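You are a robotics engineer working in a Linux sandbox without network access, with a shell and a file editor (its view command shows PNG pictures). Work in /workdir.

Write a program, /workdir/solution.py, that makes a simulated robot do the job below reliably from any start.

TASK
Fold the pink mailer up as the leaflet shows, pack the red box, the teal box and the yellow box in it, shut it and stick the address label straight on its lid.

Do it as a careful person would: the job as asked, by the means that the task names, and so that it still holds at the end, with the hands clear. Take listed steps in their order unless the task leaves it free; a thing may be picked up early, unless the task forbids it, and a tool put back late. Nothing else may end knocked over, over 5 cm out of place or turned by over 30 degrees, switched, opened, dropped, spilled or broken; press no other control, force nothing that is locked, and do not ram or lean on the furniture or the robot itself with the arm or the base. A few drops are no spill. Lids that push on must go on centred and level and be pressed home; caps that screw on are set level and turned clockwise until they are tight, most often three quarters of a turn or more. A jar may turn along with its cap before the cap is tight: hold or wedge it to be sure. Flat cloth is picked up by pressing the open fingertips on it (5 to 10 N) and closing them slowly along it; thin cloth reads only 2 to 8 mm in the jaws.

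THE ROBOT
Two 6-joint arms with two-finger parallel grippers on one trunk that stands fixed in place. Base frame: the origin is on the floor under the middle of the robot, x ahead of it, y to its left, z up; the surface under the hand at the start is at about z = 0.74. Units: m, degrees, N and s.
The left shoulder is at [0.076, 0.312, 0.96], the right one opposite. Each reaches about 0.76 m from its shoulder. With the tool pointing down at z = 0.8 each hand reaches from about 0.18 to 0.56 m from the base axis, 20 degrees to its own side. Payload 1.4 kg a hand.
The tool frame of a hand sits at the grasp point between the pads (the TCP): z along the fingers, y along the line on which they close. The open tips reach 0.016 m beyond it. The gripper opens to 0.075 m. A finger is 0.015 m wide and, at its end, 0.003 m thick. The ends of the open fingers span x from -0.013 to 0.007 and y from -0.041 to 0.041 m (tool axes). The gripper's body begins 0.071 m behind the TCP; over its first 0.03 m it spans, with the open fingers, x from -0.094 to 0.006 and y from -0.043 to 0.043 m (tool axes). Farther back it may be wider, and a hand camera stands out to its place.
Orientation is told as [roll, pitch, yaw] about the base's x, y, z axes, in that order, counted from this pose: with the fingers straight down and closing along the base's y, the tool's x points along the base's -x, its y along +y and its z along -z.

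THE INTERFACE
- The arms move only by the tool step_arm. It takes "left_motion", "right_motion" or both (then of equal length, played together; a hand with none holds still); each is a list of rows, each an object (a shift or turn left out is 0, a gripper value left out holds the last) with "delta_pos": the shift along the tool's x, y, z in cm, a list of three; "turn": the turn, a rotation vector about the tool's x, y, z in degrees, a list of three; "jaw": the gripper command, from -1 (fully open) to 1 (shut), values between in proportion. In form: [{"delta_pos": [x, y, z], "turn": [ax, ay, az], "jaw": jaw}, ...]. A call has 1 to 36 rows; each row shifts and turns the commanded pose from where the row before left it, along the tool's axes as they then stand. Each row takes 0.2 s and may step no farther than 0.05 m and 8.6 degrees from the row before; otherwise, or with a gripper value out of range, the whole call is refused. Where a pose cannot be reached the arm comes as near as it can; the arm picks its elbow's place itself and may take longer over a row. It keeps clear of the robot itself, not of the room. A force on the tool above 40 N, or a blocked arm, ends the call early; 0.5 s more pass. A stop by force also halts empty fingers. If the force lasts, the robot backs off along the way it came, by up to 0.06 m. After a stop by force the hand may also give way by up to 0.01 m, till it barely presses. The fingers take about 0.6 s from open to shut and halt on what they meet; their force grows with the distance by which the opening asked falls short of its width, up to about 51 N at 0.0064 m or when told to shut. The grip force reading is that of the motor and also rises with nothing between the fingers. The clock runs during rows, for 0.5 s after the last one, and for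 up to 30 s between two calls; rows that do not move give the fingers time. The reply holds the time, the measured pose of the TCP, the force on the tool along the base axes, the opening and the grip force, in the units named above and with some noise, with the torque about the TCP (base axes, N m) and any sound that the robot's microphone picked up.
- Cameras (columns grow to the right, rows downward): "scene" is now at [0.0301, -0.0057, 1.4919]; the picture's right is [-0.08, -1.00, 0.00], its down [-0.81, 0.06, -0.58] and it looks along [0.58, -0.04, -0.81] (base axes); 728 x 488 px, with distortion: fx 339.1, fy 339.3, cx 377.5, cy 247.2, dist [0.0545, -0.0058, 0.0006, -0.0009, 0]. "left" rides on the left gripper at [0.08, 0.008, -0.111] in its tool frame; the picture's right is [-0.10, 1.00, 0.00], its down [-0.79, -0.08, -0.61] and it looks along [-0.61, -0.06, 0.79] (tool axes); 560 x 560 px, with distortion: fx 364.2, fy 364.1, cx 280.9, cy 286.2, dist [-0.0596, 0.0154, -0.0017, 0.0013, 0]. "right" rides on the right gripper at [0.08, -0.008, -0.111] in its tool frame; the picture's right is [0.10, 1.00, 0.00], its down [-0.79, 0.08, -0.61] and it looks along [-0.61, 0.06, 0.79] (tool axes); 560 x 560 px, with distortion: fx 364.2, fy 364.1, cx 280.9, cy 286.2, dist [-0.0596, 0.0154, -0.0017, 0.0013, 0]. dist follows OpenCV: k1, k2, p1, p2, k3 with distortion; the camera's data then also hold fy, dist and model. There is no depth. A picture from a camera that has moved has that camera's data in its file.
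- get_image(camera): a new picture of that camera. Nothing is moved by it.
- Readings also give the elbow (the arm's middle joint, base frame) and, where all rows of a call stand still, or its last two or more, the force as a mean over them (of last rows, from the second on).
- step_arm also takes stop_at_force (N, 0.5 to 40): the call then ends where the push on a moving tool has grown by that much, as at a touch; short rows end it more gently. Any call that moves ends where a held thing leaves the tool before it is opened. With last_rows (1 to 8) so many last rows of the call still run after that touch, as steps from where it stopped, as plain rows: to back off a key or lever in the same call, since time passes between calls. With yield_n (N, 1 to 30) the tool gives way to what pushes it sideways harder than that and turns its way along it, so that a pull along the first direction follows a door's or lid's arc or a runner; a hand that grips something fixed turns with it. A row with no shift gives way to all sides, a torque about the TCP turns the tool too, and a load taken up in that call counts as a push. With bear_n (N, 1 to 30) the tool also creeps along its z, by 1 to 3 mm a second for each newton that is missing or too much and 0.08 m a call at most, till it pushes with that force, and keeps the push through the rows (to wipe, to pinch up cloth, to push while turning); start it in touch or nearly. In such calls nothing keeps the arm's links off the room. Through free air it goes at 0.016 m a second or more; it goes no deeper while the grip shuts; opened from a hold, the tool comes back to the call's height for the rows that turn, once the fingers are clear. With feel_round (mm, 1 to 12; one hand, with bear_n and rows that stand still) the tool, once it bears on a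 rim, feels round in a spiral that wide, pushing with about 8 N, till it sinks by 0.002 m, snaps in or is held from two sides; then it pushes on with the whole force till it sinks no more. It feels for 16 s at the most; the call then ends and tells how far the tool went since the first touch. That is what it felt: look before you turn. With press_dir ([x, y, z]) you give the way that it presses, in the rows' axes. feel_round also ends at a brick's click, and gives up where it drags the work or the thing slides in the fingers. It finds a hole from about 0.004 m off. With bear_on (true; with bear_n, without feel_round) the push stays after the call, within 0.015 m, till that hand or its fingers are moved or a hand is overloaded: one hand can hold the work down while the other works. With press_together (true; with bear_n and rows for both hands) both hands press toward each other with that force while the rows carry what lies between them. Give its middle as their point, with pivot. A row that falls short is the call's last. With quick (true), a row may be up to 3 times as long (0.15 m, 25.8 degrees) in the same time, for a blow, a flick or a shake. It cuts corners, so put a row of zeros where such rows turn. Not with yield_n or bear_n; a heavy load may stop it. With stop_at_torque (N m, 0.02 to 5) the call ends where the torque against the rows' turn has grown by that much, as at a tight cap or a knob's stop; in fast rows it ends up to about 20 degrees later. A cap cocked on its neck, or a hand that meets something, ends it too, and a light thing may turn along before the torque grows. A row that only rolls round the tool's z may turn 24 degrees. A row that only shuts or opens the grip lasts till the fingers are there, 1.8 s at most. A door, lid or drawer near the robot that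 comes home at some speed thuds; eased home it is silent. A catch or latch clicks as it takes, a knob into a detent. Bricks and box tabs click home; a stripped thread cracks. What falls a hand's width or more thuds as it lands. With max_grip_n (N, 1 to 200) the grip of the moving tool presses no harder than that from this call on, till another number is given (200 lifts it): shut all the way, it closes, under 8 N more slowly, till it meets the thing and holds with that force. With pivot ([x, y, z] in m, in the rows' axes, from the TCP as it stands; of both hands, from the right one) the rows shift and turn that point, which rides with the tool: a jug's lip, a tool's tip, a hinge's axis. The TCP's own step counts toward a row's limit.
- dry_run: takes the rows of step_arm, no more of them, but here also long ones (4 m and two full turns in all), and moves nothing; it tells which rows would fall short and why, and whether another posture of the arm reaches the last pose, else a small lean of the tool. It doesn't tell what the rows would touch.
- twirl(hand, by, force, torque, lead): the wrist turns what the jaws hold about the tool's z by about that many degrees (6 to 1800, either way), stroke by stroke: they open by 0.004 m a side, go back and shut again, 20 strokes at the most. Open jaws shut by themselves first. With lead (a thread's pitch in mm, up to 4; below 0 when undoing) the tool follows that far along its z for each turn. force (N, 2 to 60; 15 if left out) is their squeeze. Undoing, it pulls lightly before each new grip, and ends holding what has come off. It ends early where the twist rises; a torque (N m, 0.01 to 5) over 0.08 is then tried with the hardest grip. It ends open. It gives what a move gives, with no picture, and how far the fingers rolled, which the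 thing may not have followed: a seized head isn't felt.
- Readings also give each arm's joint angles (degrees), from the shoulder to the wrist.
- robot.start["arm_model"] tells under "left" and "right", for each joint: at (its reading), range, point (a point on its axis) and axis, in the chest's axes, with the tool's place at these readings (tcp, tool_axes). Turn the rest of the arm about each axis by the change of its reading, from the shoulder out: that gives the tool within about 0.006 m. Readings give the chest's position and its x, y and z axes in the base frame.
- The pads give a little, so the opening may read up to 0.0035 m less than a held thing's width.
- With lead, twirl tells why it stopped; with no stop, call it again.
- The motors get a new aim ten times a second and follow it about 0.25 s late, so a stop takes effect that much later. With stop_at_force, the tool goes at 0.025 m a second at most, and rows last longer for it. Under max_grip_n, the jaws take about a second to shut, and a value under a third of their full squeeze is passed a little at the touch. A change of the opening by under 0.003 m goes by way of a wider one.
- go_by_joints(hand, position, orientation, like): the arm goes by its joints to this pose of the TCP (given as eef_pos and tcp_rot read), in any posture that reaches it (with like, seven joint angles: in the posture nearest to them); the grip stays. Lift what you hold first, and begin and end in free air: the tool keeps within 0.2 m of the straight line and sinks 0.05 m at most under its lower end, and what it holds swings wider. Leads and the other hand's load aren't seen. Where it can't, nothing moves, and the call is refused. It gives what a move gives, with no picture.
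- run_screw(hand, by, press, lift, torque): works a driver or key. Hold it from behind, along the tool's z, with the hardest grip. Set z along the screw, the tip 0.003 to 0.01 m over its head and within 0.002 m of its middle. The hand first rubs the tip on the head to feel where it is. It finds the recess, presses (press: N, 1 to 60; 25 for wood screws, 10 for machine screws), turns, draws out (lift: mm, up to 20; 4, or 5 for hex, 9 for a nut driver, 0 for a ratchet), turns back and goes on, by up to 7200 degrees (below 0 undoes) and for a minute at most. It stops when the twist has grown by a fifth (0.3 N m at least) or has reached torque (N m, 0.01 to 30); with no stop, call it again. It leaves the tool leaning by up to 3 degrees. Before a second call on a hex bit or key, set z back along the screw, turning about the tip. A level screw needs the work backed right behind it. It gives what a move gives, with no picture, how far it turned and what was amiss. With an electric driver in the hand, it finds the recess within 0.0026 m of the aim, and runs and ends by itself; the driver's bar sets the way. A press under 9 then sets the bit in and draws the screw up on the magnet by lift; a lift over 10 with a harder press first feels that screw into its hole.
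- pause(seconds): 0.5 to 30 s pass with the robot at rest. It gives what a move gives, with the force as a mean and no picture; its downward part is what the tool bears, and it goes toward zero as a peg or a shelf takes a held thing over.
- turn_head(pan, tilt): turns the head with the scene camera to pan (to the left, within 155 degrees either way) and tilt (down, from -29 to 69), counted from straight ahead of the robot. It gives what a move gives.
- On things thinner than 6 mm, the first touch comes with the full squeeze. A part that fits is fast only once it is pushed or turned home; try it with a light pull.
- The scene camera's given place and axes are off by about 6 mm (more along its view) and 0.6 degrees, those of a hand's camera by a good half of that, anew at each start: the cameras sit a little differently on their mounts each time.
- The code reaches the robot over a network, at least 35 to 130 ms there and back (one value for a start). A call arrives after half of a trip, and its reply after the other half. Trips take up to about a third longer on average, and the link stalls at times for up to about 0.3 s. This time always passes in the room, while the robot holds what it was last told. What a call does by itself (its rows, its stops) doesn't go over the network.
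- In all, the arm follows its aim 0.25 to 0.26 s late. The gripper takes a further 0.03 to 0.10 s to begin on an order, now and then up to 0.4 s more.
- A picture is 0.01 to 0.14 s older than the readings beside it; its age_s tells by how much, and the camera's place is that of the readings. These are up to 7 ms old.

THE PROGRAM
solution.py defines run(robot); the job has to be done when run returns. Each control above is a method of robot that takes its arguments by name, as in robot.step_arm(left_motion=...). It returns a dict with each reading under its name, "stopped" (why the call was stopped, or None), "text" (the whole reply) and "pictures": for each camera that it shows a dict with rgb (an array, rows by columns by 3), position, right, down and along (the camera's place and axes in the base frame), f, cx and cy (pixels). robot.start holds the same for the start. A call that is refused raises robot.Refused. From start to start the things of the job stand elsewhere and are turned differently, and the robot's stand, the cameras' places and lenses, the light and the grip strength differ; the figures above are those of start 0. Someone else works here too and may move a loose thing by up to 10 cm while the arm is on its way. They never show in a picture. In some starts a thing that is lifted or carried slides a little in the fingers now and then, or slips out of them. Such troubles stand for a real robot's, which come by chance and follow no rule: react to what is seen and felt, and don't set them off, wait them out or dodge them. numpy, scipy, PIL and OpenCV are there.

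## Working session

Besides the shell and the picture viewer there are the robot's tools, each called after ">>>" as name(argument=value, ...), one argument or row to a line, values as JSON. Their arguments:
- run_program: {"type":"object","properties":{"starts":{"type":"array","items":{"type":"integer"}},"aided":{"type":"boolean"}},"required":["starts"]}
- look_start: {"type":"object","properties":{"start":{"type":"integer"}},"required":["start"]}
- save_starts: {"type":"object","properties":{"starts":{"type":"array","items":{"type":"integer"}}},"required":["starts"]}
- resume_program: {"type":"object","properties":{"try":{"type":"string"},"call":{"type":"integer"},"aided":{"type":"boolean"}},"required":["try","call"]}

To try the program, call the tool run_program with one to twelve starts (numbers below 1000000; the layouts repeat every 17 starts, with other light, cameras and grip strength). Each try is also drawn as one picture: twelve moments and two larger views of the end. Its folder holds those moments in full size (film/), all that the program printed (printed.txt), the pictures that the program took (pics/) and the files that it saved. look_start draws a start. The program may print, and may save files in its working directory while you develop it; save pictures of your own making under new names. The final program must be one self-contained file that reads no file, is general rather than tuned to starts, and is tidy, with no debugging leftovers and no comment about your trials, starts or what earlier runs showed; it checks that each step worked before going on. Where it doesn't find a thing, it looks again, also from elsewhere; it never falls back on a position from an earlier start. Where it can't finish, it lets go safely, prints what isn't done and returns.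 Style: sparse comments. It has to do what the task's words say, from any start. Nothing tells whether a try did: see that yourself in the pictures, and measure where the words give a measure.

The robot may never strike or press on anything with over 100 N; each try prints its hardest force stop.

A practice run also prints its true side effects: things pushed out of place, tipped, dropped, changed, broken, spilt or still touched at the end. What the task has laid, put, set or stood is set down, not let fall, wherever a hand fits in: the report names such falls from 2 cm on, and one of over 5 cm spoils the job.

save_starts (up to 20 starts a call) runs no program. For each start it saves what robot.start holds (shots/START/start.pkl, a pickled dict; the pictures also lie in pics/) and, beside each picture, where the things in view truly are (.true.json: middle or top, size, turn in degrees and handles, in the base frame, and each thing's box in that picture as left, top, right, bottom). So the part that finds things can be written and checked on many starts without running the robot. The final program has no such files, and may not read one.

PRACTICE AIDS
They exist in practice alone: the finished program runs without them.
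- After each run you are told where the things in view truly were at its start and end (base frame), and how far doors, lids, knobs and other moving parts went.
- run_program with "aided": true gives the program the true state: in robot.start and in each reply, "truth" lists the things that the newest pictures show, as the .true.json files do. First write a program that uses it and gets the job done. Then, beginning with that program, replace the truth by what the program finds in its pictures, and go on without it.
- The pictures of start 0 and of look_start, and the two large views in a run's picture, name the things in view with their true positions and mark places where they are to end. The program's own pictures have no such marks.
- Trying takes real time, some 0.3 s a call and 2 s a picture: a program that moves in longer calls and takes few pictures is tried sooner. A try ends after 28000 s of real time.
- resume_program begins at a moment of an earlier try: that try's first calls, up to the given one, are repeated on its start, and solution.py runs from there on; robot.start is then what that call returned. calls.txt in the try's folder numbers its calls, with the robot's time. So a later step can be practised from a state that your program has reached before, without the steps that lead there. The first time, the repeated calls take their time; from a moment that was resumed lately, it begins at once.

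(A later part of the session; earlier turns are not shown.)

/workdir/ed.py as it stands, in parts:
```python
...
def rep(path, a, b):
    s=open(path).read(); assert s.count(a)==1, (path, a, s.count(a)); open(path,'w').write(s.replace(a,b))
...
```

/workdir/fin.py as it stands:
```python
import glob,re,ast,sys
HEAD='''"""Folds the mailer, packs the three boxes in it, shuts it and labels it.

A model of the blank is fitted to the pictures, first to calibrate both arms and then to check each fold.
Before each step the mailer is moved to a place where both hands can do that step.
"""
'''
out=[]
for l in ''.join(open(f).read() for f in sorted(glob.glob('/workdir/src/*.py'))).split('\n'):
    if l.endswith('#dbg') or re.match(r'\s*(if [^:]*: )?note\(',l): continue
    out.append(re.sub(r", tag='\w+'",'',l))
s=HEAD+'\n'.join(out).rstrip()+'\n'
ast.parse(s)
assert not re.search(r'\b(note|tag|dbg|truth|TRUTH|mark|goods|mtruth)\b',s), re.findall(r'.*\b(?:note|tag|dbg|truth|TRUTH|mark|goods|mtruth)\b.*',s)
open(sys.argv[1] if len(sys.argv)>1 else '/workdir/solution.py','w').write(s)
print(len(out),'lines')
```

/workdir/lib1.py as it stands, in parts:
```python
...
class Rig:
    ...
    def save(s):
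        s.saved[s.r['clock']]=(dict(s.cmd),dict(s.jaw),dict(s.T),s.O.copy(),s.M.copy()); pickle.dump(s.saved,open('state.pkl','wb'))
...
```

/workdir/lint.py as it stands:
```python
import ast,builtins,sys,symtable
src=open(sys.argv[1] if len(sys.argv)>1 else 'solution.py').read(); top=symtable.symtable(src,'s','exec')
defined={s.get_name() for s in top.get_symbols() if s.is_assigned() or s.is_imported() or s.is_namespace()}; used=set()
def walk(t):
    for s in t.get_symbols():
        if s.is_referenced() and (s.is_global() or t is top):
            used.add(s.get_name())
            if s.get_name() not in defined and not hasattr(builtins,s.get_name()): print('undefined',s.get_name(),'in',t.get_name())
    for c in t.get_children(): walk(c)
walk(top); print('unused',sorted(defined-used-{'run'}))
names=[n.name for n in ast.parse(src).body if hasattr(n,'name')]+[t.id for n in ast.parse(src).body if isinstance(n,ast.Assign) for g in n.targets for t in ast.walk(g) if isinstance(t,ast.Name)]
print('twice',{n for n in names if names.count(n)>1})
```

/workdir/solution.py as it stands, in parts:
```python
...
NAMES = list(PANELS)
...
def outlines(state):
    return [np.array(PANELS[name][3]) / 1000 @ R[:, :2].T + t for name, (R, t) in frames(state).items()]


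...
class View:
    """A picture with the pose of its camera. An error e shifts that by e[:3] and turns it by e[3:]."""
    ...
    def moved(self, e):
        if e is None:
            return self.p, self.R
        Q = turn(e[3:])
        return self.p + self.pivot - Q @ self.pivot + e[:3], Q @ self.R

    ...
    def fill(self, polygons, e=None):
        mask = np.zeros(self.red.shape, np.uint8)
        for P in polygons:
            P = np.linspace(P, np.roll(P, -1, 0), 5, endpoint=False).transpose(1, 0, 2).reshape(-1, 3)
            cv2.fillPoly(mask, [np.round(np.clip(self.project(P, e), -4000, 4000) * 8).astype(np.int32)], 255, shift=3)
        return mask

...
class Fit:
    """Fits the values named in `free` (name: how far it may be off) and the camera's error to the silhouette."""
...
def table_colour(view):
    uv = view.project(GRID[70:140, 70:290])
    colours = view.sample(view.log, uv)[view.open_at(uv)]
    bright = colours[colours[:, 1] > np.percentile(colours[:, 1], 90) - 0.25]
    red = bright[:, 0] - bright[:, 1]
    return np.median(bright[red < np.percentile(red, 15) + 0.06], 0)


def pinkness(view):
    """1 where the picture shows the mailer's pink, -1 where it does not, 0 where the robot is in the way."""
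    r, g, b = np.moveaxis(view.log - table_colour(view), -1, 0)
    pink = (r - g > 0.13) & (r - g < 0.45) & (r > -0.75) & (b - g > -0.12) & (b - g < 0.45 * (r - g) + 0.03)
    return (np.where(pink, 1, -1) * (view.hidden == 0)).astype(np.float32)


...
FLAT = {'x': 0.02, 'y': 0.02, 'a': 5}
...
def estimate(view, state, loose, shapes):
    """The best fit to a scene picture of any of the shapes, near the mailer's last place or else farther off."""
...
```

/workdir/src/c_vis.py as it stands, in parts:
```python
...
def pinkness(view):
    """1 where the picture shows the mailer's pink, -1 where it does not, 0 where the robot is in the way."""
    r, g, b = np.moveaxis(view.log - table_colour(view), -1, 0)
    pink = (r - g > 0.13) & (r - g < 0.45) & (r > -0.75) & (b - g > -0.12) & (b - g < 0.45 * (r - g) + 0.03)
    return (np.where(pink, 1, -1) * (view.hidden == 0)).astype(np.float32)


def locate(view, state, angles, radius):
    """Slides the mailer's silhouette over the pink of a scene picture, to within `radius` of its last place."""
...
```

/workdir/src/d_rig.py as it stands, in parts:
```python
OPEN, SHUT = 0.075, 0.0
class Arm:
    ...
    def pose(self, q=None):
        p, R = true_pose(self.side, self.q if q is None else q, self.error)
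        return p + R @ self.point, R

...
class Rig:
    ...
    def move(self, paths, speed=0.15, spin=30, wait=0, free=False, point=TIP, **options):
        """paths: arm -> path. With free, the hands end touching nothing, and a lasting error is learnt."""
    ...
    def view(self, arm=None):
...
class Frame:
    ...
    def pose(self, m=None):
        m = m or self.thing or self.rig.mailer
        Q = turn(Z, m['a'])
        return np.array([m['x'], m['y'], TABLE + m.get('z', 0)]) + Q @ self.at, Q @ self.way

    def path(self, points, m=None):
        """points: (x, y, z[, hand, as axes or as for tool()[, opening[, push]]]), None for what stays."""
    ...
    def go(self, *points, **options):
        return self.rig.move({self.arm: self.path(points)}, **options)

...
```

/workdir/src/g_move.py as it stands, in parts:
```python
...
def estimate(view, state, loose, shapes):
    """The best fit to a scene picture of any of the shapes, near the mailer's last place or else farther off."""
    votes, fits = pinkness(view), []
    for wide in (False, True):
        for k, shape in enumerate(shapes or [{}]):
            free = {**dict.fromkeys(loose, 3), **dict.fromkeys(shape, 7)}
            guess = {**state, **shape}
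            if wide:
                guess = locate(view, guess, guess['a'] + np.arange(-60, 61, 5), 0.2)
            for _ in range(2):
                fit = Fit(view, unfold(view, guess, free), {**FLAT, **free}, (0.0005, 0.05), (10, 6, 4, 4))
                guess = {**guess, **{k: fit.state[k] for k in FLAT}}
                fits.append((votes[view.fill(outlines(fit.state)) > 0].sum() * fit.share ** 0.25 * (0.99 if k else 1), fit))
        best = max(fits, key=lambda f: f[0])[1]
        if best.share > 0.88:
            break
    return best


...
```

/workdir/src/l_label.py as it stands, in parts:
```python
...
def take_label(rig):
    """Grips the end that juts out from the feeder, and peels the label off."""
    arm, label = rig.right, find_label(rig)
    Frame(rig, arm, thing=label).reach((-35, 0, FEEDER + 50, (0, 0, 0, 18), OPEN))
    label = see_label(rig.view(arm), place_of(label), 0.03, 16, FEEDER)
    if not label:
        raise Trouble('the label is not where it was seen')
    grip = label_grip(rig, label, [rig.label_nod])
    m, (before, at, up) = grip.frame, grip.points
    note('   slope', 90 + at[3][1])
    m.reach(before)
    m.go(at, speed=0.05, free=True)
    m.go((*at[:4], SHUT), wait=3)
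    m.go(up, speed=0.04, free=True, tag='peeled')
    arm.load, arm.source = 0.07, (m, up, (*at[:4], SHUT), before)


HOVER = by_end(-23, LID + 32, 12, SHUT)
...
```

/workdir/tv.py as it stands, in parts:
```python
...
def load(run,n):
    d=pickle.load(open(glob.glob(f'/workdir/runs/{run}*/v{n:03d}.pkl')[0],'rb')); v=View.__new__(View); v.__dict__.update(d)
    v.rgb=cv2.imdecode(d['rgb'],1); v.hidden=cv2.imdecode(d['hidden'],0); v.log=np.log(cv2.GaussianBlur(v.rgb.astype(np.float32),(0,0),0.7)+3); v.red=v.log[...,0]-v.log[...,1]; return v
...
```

```bash
cd /workdir; sed -n 1,61p src/l_label.py; grep -n "def reach" -A16 src/d_rig.py;  grep -n "def go" -A14 src/d_rig.py; grep -n "def travel" -A36 src/f_plan.py
```

```text
FEEDER, SPOT = 75, -22
LABEL = np.array([0.04, 0.025, 0])
BORDERS = [(np.linspace(a, b, 14) * LABEL, n) for a, b, n in (
    ((1, -0.8, 0), (1, 0.8, 0), X), ((-0.9, 1, 0), (0.9, 1, 0), Y), ((-0.9, -1, 0), (0.9, -1, 0), -Y), ((-1, -0.8, 0), (-1, 0.8, 0), -X))]


def see_label(view, near, reach, swing, height, slope=0):
    """The place of the label, within `reach` and `swing` of a place, or None."""
    light = cv2.morphologyEx(view.log[..., 1], cv2.MORPH_CLOSE, np.ones((3, 3), np.uint8))

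    def pixels(P, places):
        return view.project(spread(P @ turn(Y, slope).T + (TABLE + height / 1000) * Z, places)[0])

    def contrast(places, d):
        uv = pixels(np.vstack([P + s * d * n for s in (-1, 1) for P, n in BORDERS]), places)
        (inner, outer), seen = view.sample(light, uv).reshape(-1, 2, 4, 14).swapaxes(0, 1), view.open_at(uv).reshape(-1, 2, 4, 14).all(1)
        return (np.minimum(inner - outer, 1) * seen).sum(-1) / np.maximum(seen.sum(-1), 5)
    offs = np.arange(-reach, reach + 0.001, 0.005)
    places = near + corners(offs, offs, (0,))
    places = places[view.sample(light, pixels(corners((-0.02, 0.02), (-0.015, 0.015), (0,)), places)).max(1) > view.white[1] - 0.6]
    if not len(places):
        return None
    scores = {a: contrast(places + a * Z, 0.005)[:, :3].min(1) for a in range(-swing, swing + 1, 8)}
    a = max(scores, key=lambda a: scores[a].max())
    place = places[scores[a].argmax()] + a * Z
    for d in (0.004, 0.0025, 0.0015, 0.001):
        tries = place + corners(*np.outer([d, d, 1300 * d], np.linspace(-1, 1, 9)))
        score = contrast(tries, d).sum(1)
        place = np.average(tries, 0, np.exp(30 * (score - score.max())))
    note('   label', place * [1000, 1000, 1], contrast(place[None], 0.003)[0] * 10)
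    return dict(zip('xya', place)) if contrast(place[None], 0.003)[0, :3].min() > 0.2 else None


def by_end(x, z, slope, opening, back=0):
    """Fingers above and below the label, pointing along it and downward by `slope`."""
    dx, _, dz = arc(back, slope)
    return x - dx, 0, z + dz, (-90, slope - 90, 0), opening


def label_grip(rig, label, nods):
    """The way to the label's end with the least slope and slant that leaves the arm room."""
    def merit(way):
        tips, axes = way.poses(place_of(label)[None])
        return min(way.arm.room(tips, axes).min() - 2, off_trunk(balls(way.arm.side, tips, axes)).min() * 500, 7 if len(nods) == 1 else 5)
    grips = [Way(Frame(rig, rig.right, thing=label, nod=nod),
                 [by_end(-26, FEEDER + 2, slope, 0.036, 30), by_end(-26, FEEDER + 2, slope, 0.036), by_end(-26, FEEDER + 70, slope, SHUT)])
             for nod in nods for slope in range(20, 53, 4)]
    return max(grips, key=merit)


def find_label(rig):
    return find(rig, rig.right, lambda view: see_label(view, np.array([0.42, -0.38, 0]), 0.27, 64, FEEDER), 'label')[1]


def plan_label(rig):
    rig.label_nod = label_grip(rig, find_label(rig), (0, -10, -20, 15, -28)).frame.nod
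    return True


204:    def reach(self, point):
205-        travel(self.rig, {self.arm: self.path([point])[0]})
201:    def go(self, *points, **options):
202-        return self.rig.move({self.arm: self.path(points)}, **options)
203-
204-    def reach(self, point):
205-        travel(self.rig, {self.arm: self.path([point])[0]})
245:def travel(rig, goals):
246-    """goals: arm -> (place of the tip, axes, opening), the last two None if they stay."""
247-    paths = {}
248-    for arm, (p, R, opening, *_) in goals.items():
249-        opening = arm.opening if opening is None else opening
250-        first, *rest = route(rig, arm, p, arm.aim()[1] if R is None else R, max(opening, arm.width))
251-        paths[arm] = [(*first, opening, 0 * Z), *rest]
252-    rig.move(paths, speed=0.2, spin=38, free=True)
253-
254-
255-def park(rig, *arms):
256-    homes = {rig.left: (np.array([0.23, 0.33, 0.96]), tool(0), None), rig.right: (np.array([0.2, -0.47, 0.96]), tool(-25), None)}
257-    goals = {arm: homes[arm] for arm in arms if norm(arm.aim()[0] - homes[arm][0]) > 0.02}
258-    if goals:
259-        travel(rig, goals)
260-
261-
262-def withdraw(rig):
263-    """Lets go of the card and draws both hands back from where they are."""
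264-    for arm in rig.arms:
265-        p, R = arm.pose()
266-        loose = (p, R, None if arm.load else min(arm.width + 0.012, OPEN), 0 * Z)
267-        clear = np.maximum(p - 0.04 * R @ Z + 0.04 * Z, [min(p[0], 0.33), -1, 0])
268-        if p[2] < TABLE + 0.2:
269-            with suppress(Stop):
270-                rig.move({arm: [loose, loose, loose, (clear,)]}, speed=0.06, free=True, max_grip_n=200)
271-    for arm in rig.arms * 2:
272-        with suppress(Stop):
273-            park(rig, arm)
```

```bash
cd /workdir; ls runs/103_start118/pics | grep png | sed -n '/^5[6-9]/p' | tr '\n' ' '; ls runs/103_start118 runs/103_start118/film; python3 - <<'E'
from PIL import Image
d='runs/103_start118/pics/'
import os
names=['573_scene.png','575_right.png','582_scene.png','583_scene.png']
W=Image.new('RGB',(1400,1100))
pos=[(0,0),(760,0),(0,560),(740,570)]
for n,p in zip(names,pos):
    if os.path.exists(d+n): W.paste(Image.open(d+n).convert('RGB'),p)
W.save('/tmp/v118.png')
E
```

```text
562_right.png 564_right.png 572_scene.png 573_scene.png 575_right.png 582_scene.png 583_scene.png 585_scene.png 588_right.png 590_right.png 592_right.png 594_scene.png 595_scene.png 597_scene.png runs/103_start118:
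calls.txt
film
film.png
pics
printed.txt
solution.py

runs/103_start118/film:
00_0s.png
01_123s.png
02_275s.png
03_529s.png
04_630s.png
05_760s.png
06_857s.png
07_904s.png
08_930s.png
09_984s.png
10_1009s.png
11_1034s.png
```

View /tmp/v118.png

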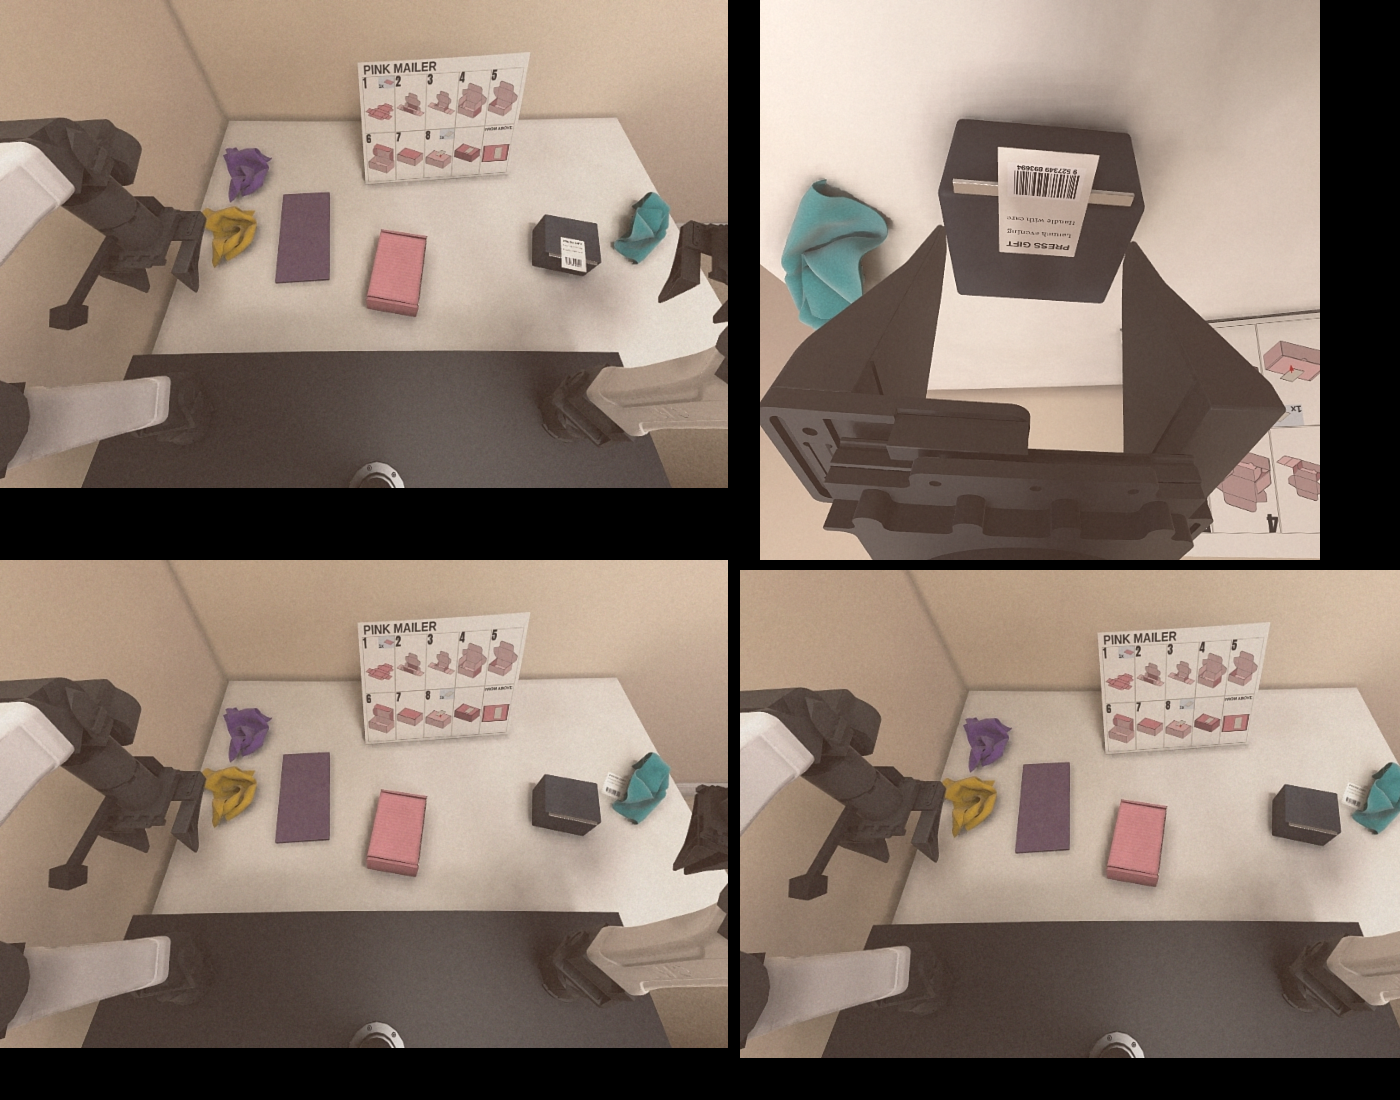

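```bash
cd /workdir; grep -n "def find_edges" -A28 src/c_vis.py; grep -n "class View" -A30 src/*.py | cut -d- -f3-; cat runs/103_start107/printed.txt; grep -n "def back_wall" -A45 src/*.py | cut -d- -f3-; grep -n "def find_blank" -A28 src/*.py | cut -d- -f3-
```

```text
77:def find_edges(view, uv, n, reach):
78-    """How far along n the picture goes from pink to something bright that is not pink."""
79-    t = np.arange(-reach - 3, reach + 4.0)
80-    line = uv[:, None] + n[:, None] * t[:, None]
81-    red, light, seen = view.sample(view.red, line), view.sample(view.log[..., 0], line), view.open_at(line)
82-    slope = red[:, 2:-4] - red[:, 4:-2]
83-    gain = light[:, 6:] - light[:, :-6]
84-    least = np.where(light[:, 6:] > np.log(250), 0.06, 0.11)
85-    ok = (red[:, :-6] - red[:, 6:] > least) & (gain > -0.3) & (gain < 0.9) & seen[:, 6:] & seen[:, :-6]
86-    score = np.where(ok, slope, 0) * np.exp(-0.8 * (t[3:-3] / reach) ** 2)
87-    r, k = np.arange(len(uv)), score.argmax(1)
88-    a, b, c = (slope[r, np.clip(k + d, 0, 2 * reach)] for d in (-1, 0, 1))
89-    return k - reach + np.clip((a - c) / (2 * np.minimum(a - 2 * b + c, -1e-6)), -0.5, 0.5), score[r, k] > 0.006
90-
91-
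92-class Fit:
93-    """Fits the values named in `free` (name: how far it may be off) and the camera's error to the silhouette."""
94-
95-    def __init__(self, view, state, free, camera, reaches=(24, 16, 10, 6, 4)):
96-        self.start, self.keys = dict(state), list(free)
97-        self.scale = np.array(list(free.values()) + [camera[0]] * 3 + [camera[1]] * 3)
98-        self.state, self.e, self.count, self.share = dict(state), np.zeros(6), 0, 0.0
99-        x = np.zeros(len(self.scale))
100-        for reach in reaches:
101-            i, uv, n = silhouette(view, *self.unpack(x))
102-            if len(i) < 15:
103-                return
104-            d, ok = find_edges(view, uv, n, reach)
105-            if ok.sum() < 15:
src/c_vis.py:3:class View:
    """A picture with the pose of its camera. An error e shifts that by e[:3] and turns it by e[3:]."""

    def __init__(self, pic):
        self.rgb = pic['rgb']
        self.K = np.array([[pic['f'], 0, pic['cx']], [0, pic.get('fy', pic['f']), pic['cy']], [0, 0, 1.0]])
        self.D = np.array(pic.get('dist', [0] * 5), float)
        self.R = Rot.from_matrix(np.array([pic['right'], pic['down'], pic['along']], float).T).as_matrix()
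        self.p = np.array(pic['position'], float)
        self.pivot = np.zeros(3)
        self.log = np.log(cv2.GaussianBlur(self.rgb.astype(np.float32), (0, 0), 0.7) + 3)
        self.red = self.log[..., 0] - self.log[..., 1]
        self.hidden = np.zeros(self.red.shape, np.uint8)

    def moved(self, e):
        if e is None:
            return self.p, self.R
        Q = turn(e[3:])
        return self.p + self.pivot - Q @ self.pivot + e[:3], Q @ self.R

    def project(self, P, e=None):
        p, R = self.moved(e)
        C = (np.reshape(P, (-1, 3)) - p) @ R
        x, y = (C[:, :2] / np.maximum(C[:, 2:], 0.01)).T
        r = np.minimum(x * x + y * y, 2.2)
        k1, k2, p1, p2, k3 = self.D
        bent = np.c_[x * k + 2 * p1 * x * y + p2 * (r + 2 * x * x), y * k + p1 * (r + 2 * y * y) + 2 * p2 * x * y]
        return (bent * self.K[[0, 1], [0, 1]] + self.K[:2, 2]).reshape(np.shape(P)[:-1] + (2,))

    def onto(self, uv, z):
Trouble at "find the mailer": the flat mailer was not found
Stopped, as the mailer is out of sight or out of shape. Not done: fold the back wall, crease the front wall, fold the left ears in, fold the right ears in, roll the right wall, roll the left wall, pack the teal box, pack the yellow box, pack the red box, fold the left wing, fold the right wing, find the label, shut the lid, stick the label on
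src/h_fold.py:152:def back_wall(rig):
    """Lifts the back wall, then pushes it over from behind."""
    flat = rig.mailer['back'] < 20
    if flat and rig.mailer['flap'] < 9 and not raise_edge(rig, 'flap', back_job(rig)):
        return
    work, hold = arrange(rig, back_job(rig))
    m = work.frame
    m.reach((SCOOP[0][0], 0, 60, *SCOOP[0][3:]) if flat else (240, 0, 170, *BEHIND[0][3:]))
    press(hold, 13)
    check(m)
    ears = {side + 'back ear': -5 for side in 'LR'}
    rig.expect({'back': 84, 'lid': -8, 'flap': 2, **ears}, {'back': 45, 'lid': 0, 'flap': 3}, {'back': 0, 'lid': 0, 'flap': 15})
    if flat:
        pull_up(m)
    wider = max(0, arc(227, rig.mailer['back'])[0] - 174)
    m.go(*[(x + wider, *rest) for x, *rest in BEHIND[:4]], free=True, tag='behind')
    m.go(*BEHIND[4:], speed=0.08, tag='up')
    swing(m, OVER[0][3], 49, 95, 9, 2.2)
    deg = swing(m, OVER[1][3], 49, 130, 14, 3.5)
    x, y, _ = hold.points[1]
    if deg > 122:
        m.go((*arc(48, deg + 5), None, None, (-4, 0, -6)), tag='bear')
        hold.frame.go((x, y, 3, None, None, FREE), (x - 36, y, 75), (x - 140, y, 110), tag='gone')
        for force in (8, 13, 17, 20, 22, 24, 26, 28, 30):
            m.go((*arc(50, 160 if force == 8 else 166), None, None, (-2, 0, -force)), speed=0.08, tag='over')
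            note('      z', m.tip()[2])
            if m.tip()[2] < 11 - force / 4:
                break
        m.go((*arc(48, 160), None, None, (0, 0, -2)), (*arc(48, 140), None, None, FREE))
    m.go((*arc(50, 115), None, None, FREE), (*arc(52, 85), (90, 30, 0)), arc(60, 50), (90, 0, 50), (120, 0, 140), tag='back')
    if deg <= 122:
        raise Trouble('the back wall could not be pushed over')
    overlook(rig)
    return rig.mailer['back'] > 83 - 3 * rig.tries
src/e_cal.py:6:def find_blank(rig):
    view = rig.view()
    fit = Fit(view, locate(view, rig.mailer, range(0, 360, 6), 0.3), FLAT, (0.006, 0.5), (10, 6, 4, 4))
    if fit.share < 0.7 or fit.count < 100:
        raise Trouble('the flat mailer was not found')
    view.p, view.R = view.moved(fit.e)
    rig.mailer, rig.scene_error, rig.table = fit.state, rig.scene_error + fit.e, survey(view, fit.state)
    rig.whites['scene'] = table_colour(view)


def lookouts(rig, arm, view):
    """Varied poses from which the hand's camera sees much of the blank's outline."""
    chance = np.random.RandomState(0)
    edge = rim(rig.mailer)[0][silhouette(rig.view(), rig.mailer)[0]]
    inward = bearing(edge.mean(0) - shoulder(arm.side))
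    out = []
    for heading, back, aside in ((0, 10, 0), (45, 0, 25), (85, 15, 0), (70, 40, -10), (40, 25, 36), (0, 40, 10), (-70, 35, 10), (-85, 5, 0), (-45, 10, -30), (0, 0, -20)):
        R = turn(Z, inward) @ tool(heading * arm.side, -back, aside * arm.side)
        best = (40, None)
        for tip in chance.uniform([0.28, -0.2, 0.82], [0.52, 0.2, 0.86], (150, 3)) + [0, rig.mailer['y'], 0]:
            body = np.vstack(hand_parts(0)) @ R.T + tip - R @ TIP
            if body[:, 0].max() > 0.6 or body[:, 0].min() < 0.2 or arm.room(tip, R) < 10 or tip[1] * arm.side < -0.2:
                continue
            view.p, view.R = tip + R @ (view.mount[0] - TIP), R @ view.mount[1]
            near = edge[((edge - view.p) @ view.R[:, 2] > 0.05) & (norm(edge - view.p) < 0.4)]
            near = near[view.open_at(view.project(near))] if len(near) else near
            if len(near) > 40:
                score = len(near) * np.linalg.svd(near - near.mean(0))[1][1] ** 0.5 * chance.uniform(1, 1.3)
                best = max(best, (score, tip), key=lambda b: b[0])
```

```bash
cd /workdir; grep -n "def sync" -A8 src/d_rig.py; ls runs/103_start107/pics | grep scene.png | tr '\n' ' '; cat > /tmp/t107.py <<'E'
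import sys, json, numpy as np
sys.path.insert(0,'/workdir')
from PIL import Image
import solution as S
from solution import *
def V(n):
    d='/workdir/runs/103_start107/pics/'
    j=json.load(open(d+n+'.json')); j['rgb']=np.array(Image.open(d+n+'.png').convert('RGB'))
    return View(j)
v=V('200_scene')
print('table',np.exp(table_colour(v)))
st=dict(x=.408,y=-.090,a=-91.,back=90,lid=-5,flap=2,front=46,**{'Lback ear':-37,'Rback ear':-37})
m=v.fill(outlines(st))>0
print('rgb pct',np.percentile(v.rgb[m],[10,30,50,70,90],axis=0)); print('red',np.percentile(v.red[m],[10,30,50,70,90]))
print('pink share',(pinkness(v)[m]>0).mean())
f=Fit(v,st,{**FLAT,'back':7,'lid':7,'front':3},(0.006,0.5),(10,6,4,4)); print(f.count,f.share,f.state,f.e)
v.p,v.R=v.moved(f.e)
ears={'Lback ear':-5,'Rback ear':-5}
base={**st,'back':0,'lid':0,'flap':15,'Lback ear':0,'Rback ear':0}
shapes=[{'back': 84, 'lid': -8, 'flap': 2, **ears}, {'back': 45, 'lid': 0, 'flap': 3}, {'back': 0, 'lid': 0, 'flap': 15}]
g=estimate(v,base,['front'],shapes); print(g.count,g.share,{k:round(x,3) for k,x in g.state.items()})
out=v.rgb.copy(); out[pinkness(v)>0]=(255,0,0)
Image.fromarray(np.hstack([v.rgb,out])).save('/tmp/v107.png')
E
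timeout 60 python3 /tmp/t107.py; grep -n "self.loose\|self.mailer =" src/*.py | head
```

```text
22:    def sync(self):
23-        """After a stop the commanded pose is not known, and is inferred from where the arm rests."""
24-        self.want, self.lead, self.push, self.lost = self.q, np.zeros(6), np.zeros(3), True
25-        self.sent = chain(self.side, self.q - self.bias)[:2]
26-
27-    def pose(self, q=None):
28-        p, R = true_pose(self.side, self.q if q is None else q, self.error)
29-        return p + R @ self.point, R
30-
000_scene.png 005_scene.png 007_scene.png 009_scene.png 035_scene.png 037_scene.png 064_scene.png 065_scene.png 068_scene.png 075_scene.png 091_scene.png 111_scene.png 129_scene.png 144_scene.png 160_scene.png 179_scene.png 200_scene.png 201_scene.png 202_scene.png table [257.78403 257.73154 257.27365]
rgb pct [[199. 132. 120.]
 [247. 172. 161.]
 [254. 186. 176.]
 [255. 194. 185.]
 [255. 254. 240.]]
red [0.03235059 0.264887   0.30510569 0.35960522 0.40819883]
pink share 0.8689002184996358
211 0.83399209486166 {'x': np.float64(0.40183101144511885), 'y': np.float64(-0.08347251301705366), 'a': np.float64(-90.65935081144139), 'back': np.float64(93.67804316676947), 'lid': np.float64(-3.7631180966875655), 'flap': 2, 'front': np.float64(42.21586324249563), 'Lback ear': -37, 'Rback ear': -37} [ 0.00055565 -0.00058733 -0.00423711  0.11618967  0.25382008 -0.02497057]
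208 0.832 {'x': np.float64(0.401), 'y': np.float64(-0.084), 'a': np.float64(-90.669), 'back': np.float64(94.585), 'lid': np.float64(-4.913), 'flap': np.float64(1.913), 'front': np.float64(42.052), 'Lback ear': np.float64(-5.0), 'Rback ear': np.float64(-36.529)}
src/d_rig.py:84:        self.mailer = {**dict.fromkeys(NAMES[1:], 0), 'x': 0.4, 'y': -0.1, 'a': 0.0}
src/d_rig.py:87:        self.loose, self.shapes, self.carried = set(), [], None
src/d_rig.py:99:        self.loose.update(*shapes)
src/d_rig.py:103:        self.loose -= set(angles)
```

View /tmp/v107.png

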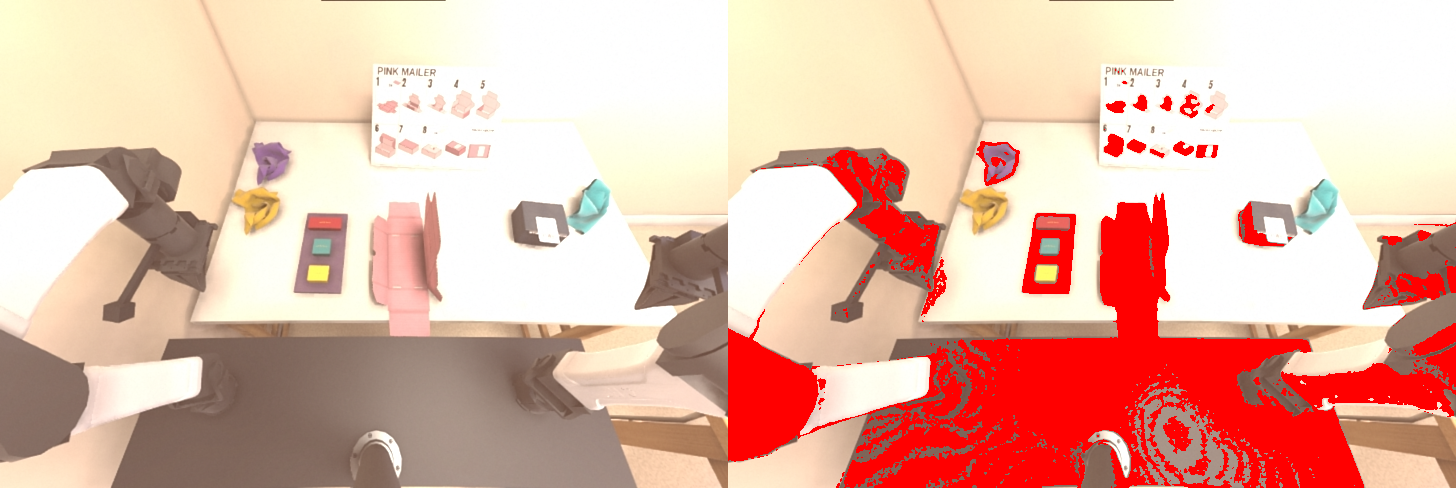

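```bash
cd /workdir; cp solution.py /tmp/old103.py; cat > /tmp/e104.py <<'E'
from ed import *
rep('src/c_vis.py', """    r, g, b = np.moveaxis(view.log - table_colour(view), -1, 0)
    pink = (r - g > 0.13) & (r - g < 0.45) & (r > -0.75) & (b - g > -0.12) & (b - g < 0.45 * (r - g) + 0.03)
""", """    white = table_colour(view)
    r, g, b = np.moveaxis(view.log - white, -1, 0)
    # A table that is blown out hides the colour cast, so that grey things may look reddish.
    least = np.where((white[0] > np.log(255)) & (r < -0.35), 0.22, 0.13)
    pink = (r - g > least) & (r - g < 0.45) & (r > -0.75) & (b - g > -0.12) & (b - g < 0.45 * (r - g) + 0.03)
""")
rep('src/g_move.py', """                fits.append((votes[view.fill(outlines(fit.state)) > 0].sum() * fit.share ** 0.25 * (0.99 if k else 1), fit))
""", """                if not wide or fit.share > 0.45:
                    fits.append((votes[view.fill(outlines(fit.state)) > 0].sum() * fit.share ** 0.25 * (0.99 if k else 1), fit))
""")
rep('src/l_label.py', """    m.go((*at[:4], SHUT), wait=3)
    m.go(up,""", """    try:
        m.go((*at[:4], SHUT), wait=3)
    except Stop:
        rig.move({arm: [(*arm.pose(), SHUT, 0 * Z)]}, wait=3)
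    m.go(up,""")
E
PYTHONPATH=. python3 /tmp/e104.py && python3 fin.py && python3 lint.py solution.py; python3 -c "import solution"; cat > /tmp/t107b.py <<'E'
import sys, json, numpy as np, importlib
sys.path[:0]=['/workdir','/tmp']
from PIL import Image
S=importlib.import_module(sys.argv[1])
def V(n):
    d='/workdir/runs/103_start107/pics/'
    j=json.load(open(d+n+'.json')); j['rgb']=np.array(Image.open(d+n+'.png').convert('RGB'))
    return S.View(j)
v=V('200_scene'); v.p,v.R=v.moved(np.array([0.00055565,-0.00058733,-0.00423711,0.116,0.254,-0.025]))
ears={'Lback ear':-5,'Rback ear':-5}
shapes=[{'back': 84, 'lid': -8, 'flap': 2, **ears}, {'back': 45, 'lid': 0, 'flap': 3}, {'back': 0, 'lid': 0, 'flap': 15}]
z=dict.fromkeys(S.NAMES[1:],0)
dx,dy,da=eval(sys.argv[2])
base={**z,'x':.401+dx,'y':-.084+dy,'a':-90.7+da,'front':42,'flap':15}
g=S.estimate(v,base,['front','back','lid','flap',*ears],shapes); print(sys.argv[1:],g.count,round(g.share,2),{k:round(float(g.state[k]),3) for k in ('x','y','a','back','lid')})
if dx==0:
  for n in ('005_scene','007_scene'):
    v=V(n); f=S.Fit(v,S.locate(v,{**z,'x':.4,'y':-.1,'a':0.},range(0,360,6),0.3),S.FLAT,(0.006,0.5),(10,6,4,4)); print(sys.argv[1],n,f.count,round(f.share,2),[round(float(f.state[k]),3) for k in 'xya'])
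E
export OMP_NUM_THREADS=1 OPENBLAS_NUM_THREADS=1; for m in old103 solution; do for d in "0,0,0" "-0.015,0.015,4"; do timeout 40 python3 /tmp/t107b.py $m "$d" & done; done; wait; grep -n "def steps" -A16 src/d_rig.py
```

```text
2173 lines
unused ['ConvexHull', 'LABEL', 'pack']
twice set()
['solution', '-0.015,0.015,4'] 209 0.84 {'x': 0.402, 'y': -0.084, 'a': -90.879, 'back': 96.638, 'lid': -8.411}
['old103', '-0.015,0.015,4'] 42 0.14 {'x': 0.177, 'y': -0.029, 'a': -117.56, 'back': 14.418, 'lid': -0.062}
['solution', '0,0,0'] 209 0.84 {'x': 0.402, 'y': -0.084, 'a': -90.885, 'back': 96.655, 'lid': -8.441}
solution 005_scene 268 0.91 [0.429, -0.175, -20.15]
solution 007_scene 292 1.0 [0.428, -0.175, -19.978]
['old103', '0,0,0'] 37 0.12 {'x': 0.199, 'y': -0.031, 'a': -119.757, 'back': -0.302, 'lid': 6.149}
old103 005_scene 50 0.21 [0.109, 0.11, -179.612]
old103 007_scene 292 1.0 [0.428, -0.175, -19.978]
41:    def steps(self, path, speed, spin):
42-        """path: (place, axes, opening, push in N), None for what stays; gives the same for each row."""
43-        last, out = (*self.aim(), self.opening, self.push), []
44-        for point in path:
45-            p0, R0, w0, f0 = last
46-            p, R, w, f = last = [old if new is None else new for old, new in zip_longest(last, point)]
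47-            by = turn_of(R0.T @ R)
48-            n = int(max(1, np.ceil(max(norm(p - p0) / speed, norm(by) / spin, norm((f - f0) * [4, 4, 1]) / 50) / 0.2 - 1e-3)))
49-            out += [(p0 + (p - p0) * k, R0 @ turn(by, k), w0 + (w - w0) * k, f0 + (f - f0) * k) for k in np.arange(1, n + 1) / n]
50-        return out
51-
52-    def give(self, q, push):
53-        if not push.any():
54-            return 0
55-        lever = np.array([self.pose(q + d)[0] for d in 0.1 * np.eye(6)]) - self.pose(q)[0]
56-        return np.degrees(lever / np.radians(0.1) @ push / STIFF)
57-
```

```bash
cd /workdir; cp solution.py old/final_104.py; cp -r src old/src_104; diff /tmp/old103.py solution.py
```

```text
414,415c414,418
<     r, g, b = np.moveaxis(view.log - table_colour(view), -1, 0)
<     pink = (r - g > 0.13) & (r - g < 0.45) & (r > -0.75) & (b - g > -0.12) & (b - g < 0.45 * (r - g) + 0.03)
---
>     white = table_colour(view)
>     r, g, b = np.moveaxis(view.log - white, -1, 0)
>     # A table that is blown out hides the colour cast, so that grey things may look reddish.
>     least = np.where((white[0] > np.log(255)) & (r < -0.35), 0.22, 0.13)
>     pink = (r - g > least) & (r - g < 0.45) & (r > -0.75) & (b - g > -0.12) & (b - g < 0.45 * (r - g) + 0.03)
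1007c1010,1011
<                 fits.append((votes[view.fill(outlines(fit.state)) > 0].sum() * fit.share ** 0.25 * (0.99 if k else 1), fit))
---
>                 if not wide or fit.share > 0.45:
>                     fits.append((votes[view.fill(outlines(fit.state)) > 0].sum() * fit.share ** 0.25 * (0.99 if k else 1), fit))
2023c2027,2030
<     m.go((*at[:4], SHUT), wait=3)
---
>     try:
>         m.go((*at[:4], SHUT), wait=3)
>     except Stop:
>         rig.move({arm: [(*arm.pose(), SHUT, 0 * Z)]}, wait=3)
```

>>> run_program(
  starts=[119,121,123,124,125,127,128,130,131,132,134,135],
)

```text
start 119: the program ran to its end; ended at 888 s after 597 calls; force stops 0; side effects: none; picture: runs/104_start119/film.png
truly, at the start (base frame, m): pink mailer middle [0.481, -0.059, 0.741], turned -115.0 degrees; red box middle [0.594, 0.277, 0.759], turned -89.0 degrees; pink mailer inside top [0.485, -0.061, 0.742], turned -115.0 degrees; teal box middle [0.509, 0.276, 0.76], turned -89.0 degrees; yellow box middle [0.424, 0.275, 0.759], turned -89.0 degrees; address label middle [0.445, -0.393, 0.815], turned -78.0 degrees; pink mailer right front ear middle [0.356, -0.125, 0.741], turned to -0.0 degrees (shut 90.0, open 0.0); pink mailer right outer wall middle [0.429, -0.169, 0.741], turned to -0.0 degrees (shut 90.0, open 0.0); pink mailer front wall middle [0.403, -0.022, 0.741], turned to 0.0 degrees (shut 90.0, open 0.0); pink mailer right wall top middle [0.415, -0.2, 0.741], turned to 0.0 degrees (shut 90.0, open 0.0); pink mailer right inner wall middle [0.401, -0.229, 0.741], turned to 0.0 degrees (shut 90.0, open 0.0); pink mailer right back ear middle [0.51, -0.198, 0.741], turned to 0.0 degrees (shut 90.0, open 0.0); pink mailer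 left front ear middle [0.452, 0.08, 0.741], turned to -0.0 degrees (shut 90.0, open 0.0); pink mailer back wall middle [0.56, -0.096, 0.741], turned to -0.0 degrees (shut 90.0, open 0.0); pink mailer left outer wall middle [0.533, 0.051, 0.741], turned to -0.0 degrees (shut 90.0, open 0.0); label feeder middle [0.487, -0.384, 0.777], turned -78.0 degrees
truly, at the end (base frame, m): address label middle [0.429, -0.001, 0.802], turned -8.0 degrees; label feeder middle [0.487, -0.384, 0.777], turned -78.0 degrees; pink mailer left wall top middle [0.316, 0.019, 0.803], turned to 88.2 degrees (shut 90.0, open 0.0); purple gift board middle [0.509, 0.275, 0.745], turned -89.0 degrees; pink mailer left lid wing middle [0.322, 0.019, 0.778], turned to 89.9 degrees (shut 90.0, open 0.0); pink mailer left outer wall middle [0.313, 0.019, 0.772], turned to 89.6 degrees (shut 90.0, open 0.0); pink mailer back wall middle [0.413, 0.059, 0.772], turned to 90.1 degrees (shut 90.0, open 0.0); pink mailer lid middle [0.403, 0.005, 0.801], turned to 92.0 degrees (shut 90.0, open 0.0)
truly, parts that move: pink mailer right front ear turns from 90 (shut) to 0 (open) degrees: -0 at the start, -27.7 to 172 on the way, 89.5 at the end; pink mailer right outer wall turns from 90 (shut) to 0 (open) degrees: -0 at the start, -0.1 to 90.5 on the way, 89.6 at the end; pink mailer front wall turns from 90 (shut) to 0 (open) degrees: 0 at the start, 0 to 150.5 on the way, 90.3 at the end; pink mailer right wall top turns from 90 (shut) to 0 (open) degrees: 0 at the start, -0.2 to 100.4 on the way, 90.2 at the end; pink mailer right inner wall turns from 90 (shut) to 0 (open) degrees: 0 at the start, 0 to 97.6 on the way, 89.1 at the end; pink mailer right back ear turns from 90 (shut) to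 0 (open) degrees: 0 at the start, -72.1 to 172 on the way, 89.5 at the end; pink mailer left front ear turns from 90 (shut) to 0 (open) degrees: -0 at the start, -27.7 to 172 on the way, 89.5 at the end; pink mailer back wall turns from 90 (shut) to 0 (open) degrees: -0 at the start, -0.2 to 166.9 on the way, 90.1 at the end
The mailer is folded, packed, shut and labelled.

start 121: the program ran to its end; ended at 1001 s after 648 calls; force stops 1, the hardest at 40 N; side effects: none; picture: runs/104_start121/film.png
truly, at the start (base frame, m): pink mailer middle [0.495, 0.086, 0.741], turned 170.0 degrees; red box middle [0.375, 0.336, 0.759], turned 79.0 degrees; pink mailer inside top [0.495, 0.083, 0.742], turned 170.0 degrees; teal box middle [0.458, 0.32, 0.76], turned 79.0 degrees; yellow box middle [0.541, 0.303, 0.759], turned 79.0 degrees; address label middle [0.432, -0.351, 0.815], turned -75.0 degrees; pink mailer right front ear middle [0.399, 0.191, 0.741], turned to -0.0 degrees (shut 90.0, open 0.0); pink mailer right lid wing middle [0.36, -0.066, 0.741], turned to 0.0 degrees (shut 90.0, open 0.0); pink mailer right back ear middle [0.369, 0.023, 0.741], turned to 0.0 degrees (shut 90.0, open 0.0); purple gift board middle [0.458, 0.32, 0.745], turned 79.0 degrees; pink mailer right wall top middle [0.343, 0.114, 0.741], turned to 0.0 degrees (shut 90.0, open 0.0); pink mailer right inner wall middle [0.31, 0.12, 0.741], turned to 0.0 degrees (shut 90.0, open 0.0); pink mailer right outer wall middle [0.375, 0.108, 0.741], turned to -0.0 degrees (shut 90.0, open 0.0); pink mailer front wall middle [0.511, 0.172, 0.741], turned to 0.0 degrees (shut 90.0, open 0.0); pink mailer lid middle [0.465, -0.084, 0.741], turned to 0.0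 degrees (shut 90.0, open 0.0); pink mailer back wall middle [0.48, 0.001, 0.741], turned to -0.0 degrees (shut 90.0, open 0.0)
truly, at the end (base frame, m): address label middle [0.396, 0.018, 0.802], turned -9.0 degrees; purple gift board middle [0.458, 0.319, 0.745], turned 79.0 degrees; pink mailer left wall top middle [0.286, 0.039, 0.803], turned to 88.2 degrees (shut 90.0, open 0.0); pink mailer back wall middle [0.383, 0.078, 0.772], turned to 89.9 degrees (shut 90.0, open 0.0); pink mailer left lid wing middle [0.292, 0.039, 0.778], turned to 89.9 degrees (shut 90.0, open 0.0); pink mailer left outer wall middle [0.284, 0.039, 0.772], turned to 89.6 degrees (shut 90.0, open 0.0); label feeder middle [0.474, -0.34, 0.777], turned -75.0 degrees; pink mailer lid middle [0.374, 0.024, 0.801], turned to 92.3 degrees (shut 90.0, open 0.0); pink mailer right wall top middle [0.461, 0.008, 0.803], turned to 88.5 degrees (shut 90.0, open 0.0); pink mailer tuck flap middle [0.364, -0.03, 0.771], turned to 87.2 degrees (shut 90.0, open 0.0); pink mailer front wall middle [0.364, -0.032, 0.772], turned to 90.4 degrees (shut 90.0, open 0.0); pink mailer right lid wing middle [0.455, 0.01, 0.778], turned to 90.0 degrees (shut 90.0, open 0.0); pink mailer right inner wall middle [0.458, 0.008, 0.773], turned to 90.9 degrees (shut 90.0, open 0.0); pink mailer right outer wall middle [0.463, 0.007, 0.772], turned to 89.6 degrees (shut 90.0, open 0.0)
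truly, parts that move: pink mailer right front ear turns from 90 (shut) to 0 (open) degrees: -0 at the start, -15.4 to 172 on the way, 89.5 at the end; pink mailer right lid wing turns from 90 (shut) to 0 (open) degrees: 0 at the start, -10.4 to 172.1 on the way, 90 at the end; pink mailer right back ear turns from 90 (shut) to 0 (open) degrees: 0 at the start, -70.5 to 172 on the way, 89.5 at the end; pink mailer right wall top turns from 90 (shut) to 0 (open) degrees: 0 at the start, -0.2 to 103.7 on the way, 88.5 at the end; pink mailer right inner wall turns from 90 (shut) to 0 (open) degrees: 0 at the start, 0 to 99 on the way, 90.9 at the end; pink mailer right outer wall turns from 90 (shut) to 0 (open) degrees: -0 at the start, -0.2 to 90.5 on the way, 89.6 at the end; pink mailer front wall turns from 90 (shut) to 0 (open) degrees: 0 at the start, 0 to 145.7 on the way, 90.4 at the end; pink mailer lid turns from 90 (shut) to 0 (open) degrees: 0 at the start, -35.2 to 92.6 on the way, 92.3 at the end
The mailer is folded, packed, shut and labelled.

start 123: the program ran to its end; ended at 1024 s after 628 calls; force stops 0; side effects: none; picture: runs/104_start123/film.png
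truly, at the start (base frame, m): pink mailer middle [0.356, -0.003, 0.741], turned -76.0 degrees; red box middle [0.379, 0.272, 0.76], turned 87.0 degrees; pink mailer inside top [0.36, -0.002, 0.742], turned -76.0 degrees; teal box middle [0.463, 0.267, 0.761], turned 87.0 degrees; yellow box middle [0.548, 0.262, 0.76], turned 87.0 degrees; address label middle [0.398, -0.38, 0.815], turned -82.0 degrees; pink mailer right front ear middle [0.301, -0.133, 0.741], turned to -0.0 degrees (shut 90.0, open 0.0); pink mailer front wall middle [0.272, -0.023, 0.741], turned to -0.0 degrees (shut 90.0, open 0.0); pink mailer right outer wall middle [0.386, -0.121, 0.741], turned to 0.0 degrees (shut 90.0, open 0.0); pink mailer right wall top middle [0.394, -0.154, 0.741], turned to -0.0 degrees (shut 90.0, open 0.0); pink mailer right inner wall middle [0.401, -0.185, 0.741], turned to -0.0 degrees (shut 90.0, open 0.0); pink mailer right back ear middle [0.466, -0.092, 0.741], turned to 0.0 degrees (shut 90.0, open 0.0); pink mailer back wall middle [0.441, 0.018, 0.741], turned to 0.1 degrees (shut 90.0, open 0.0); pink mailer left front ear middle [0.246, 0.087, 0.741], turned to -0.0 degrees (shut 90.0, open 0.0); pink mailer left outer wall middle [0.327, 0.116, 0.741], turned to 0.1 degrees (shut 90.0, open 0.0); pink mailer left back ear middle [0.412, 0.128, 0.741], turned to 0.0 degrees (shut 90.0, open 0.0)
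truly, at the end (base frame, m): address label middle [0.416, 0.006, 0.802], turned -10.0 degrees; label feeder middle [0.44, -0.374, 0.777], turned -82.0 degrees; purple gift board middle [0.463, 0.254, 0.745], turned 91.0 degrees; pink mailer left wall top middle [0.312, 0.029, 0.803], turned to 87.6 degrees (shut 90.0, open 0.0); pink mailer left lid wing middle [0.318, 0.028, 0.778], turned to 90.2 degrees (shut 90.0, open 0.0); pink mailer left outer wall middle [0.31, 0.029, 0.772], turned to 89.6 degrees (shut 90.0, open 0.0); pink mailer back wall middle [0.409, 0.067, 0.772], turned to 90.2 degrees (shut 90.0, open 0.0); pink mailer lid middle [0.399, 0.013, 0.801], turned to 92.0 degrees (shut 90.0, open 0.0); yellow polishing cloth middle [0.54, 0.477, 0.757], its own corners [[0.442, 0.499, 0.741], [0.482, 0.48, 0.742], [0.617, 0.432, 0.741], [0.603, 0.562, 0.741]], 27% lying open; teal display cloth middle [0.555, -0.585, 0.766], its own corners [[0.553, -0.573, 0.741], [0.633, -0.616, 0.741], [0.569, -0.609, 0.793], [0.448, -0.526, 0.741]], 19% lying open
truly, parts that move: pink mailer right front ear turns from 90 (shut) to 0 (open) degrees: -0 at the start, -10.8 to 172 on the way, 89.5 at the end; pink mailer front wall turns from 90 (shut) to 0 (open) degrees: -0 at the start, -0 to 143.7 on the way, 90 at the end; pink mailer right outer wall turns from 90 (shut) to 0 (open) degrees: 0 at the start, -0.1 to 90.7 on the way, 89.6 at the end; pink mailer right wall top turns from 90 (shut) to 0 (open) degrees: -0 at the start, -0.3 to 100.6 on the way, 87.6 at the end; pink mailer right inner wall turns from 90 (shut) to 0 (open) degrees: -0 at the start, -0 to 98.3 on the way, 91.7 at the end; pink mailer right back ear turns from 90 (shut) to 0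 (open) degrees: 0 at the start, -67.1 to 172 on the way, 89.5 at the end; pink mailer back wall turns from 90 (shut) to 0 (open) degrees: 0.1 at the start, -0.1 to 166.1 on the way, 90.2 at the end; pink mailer left front ear turns from 90 (shut) to 0 (open) degrees: -0 at the start, -10.8 to 172 on the way, 89.5 at the end
Trouble at "pack the red box": the red box does not go down into the mailer
The mailer is folded, packed, shut and labelled.

start 124: the program ran to its end; ended at 863 s after 532 calls; force stops 0; side effects: none; picture: runs/104_start124/film.png
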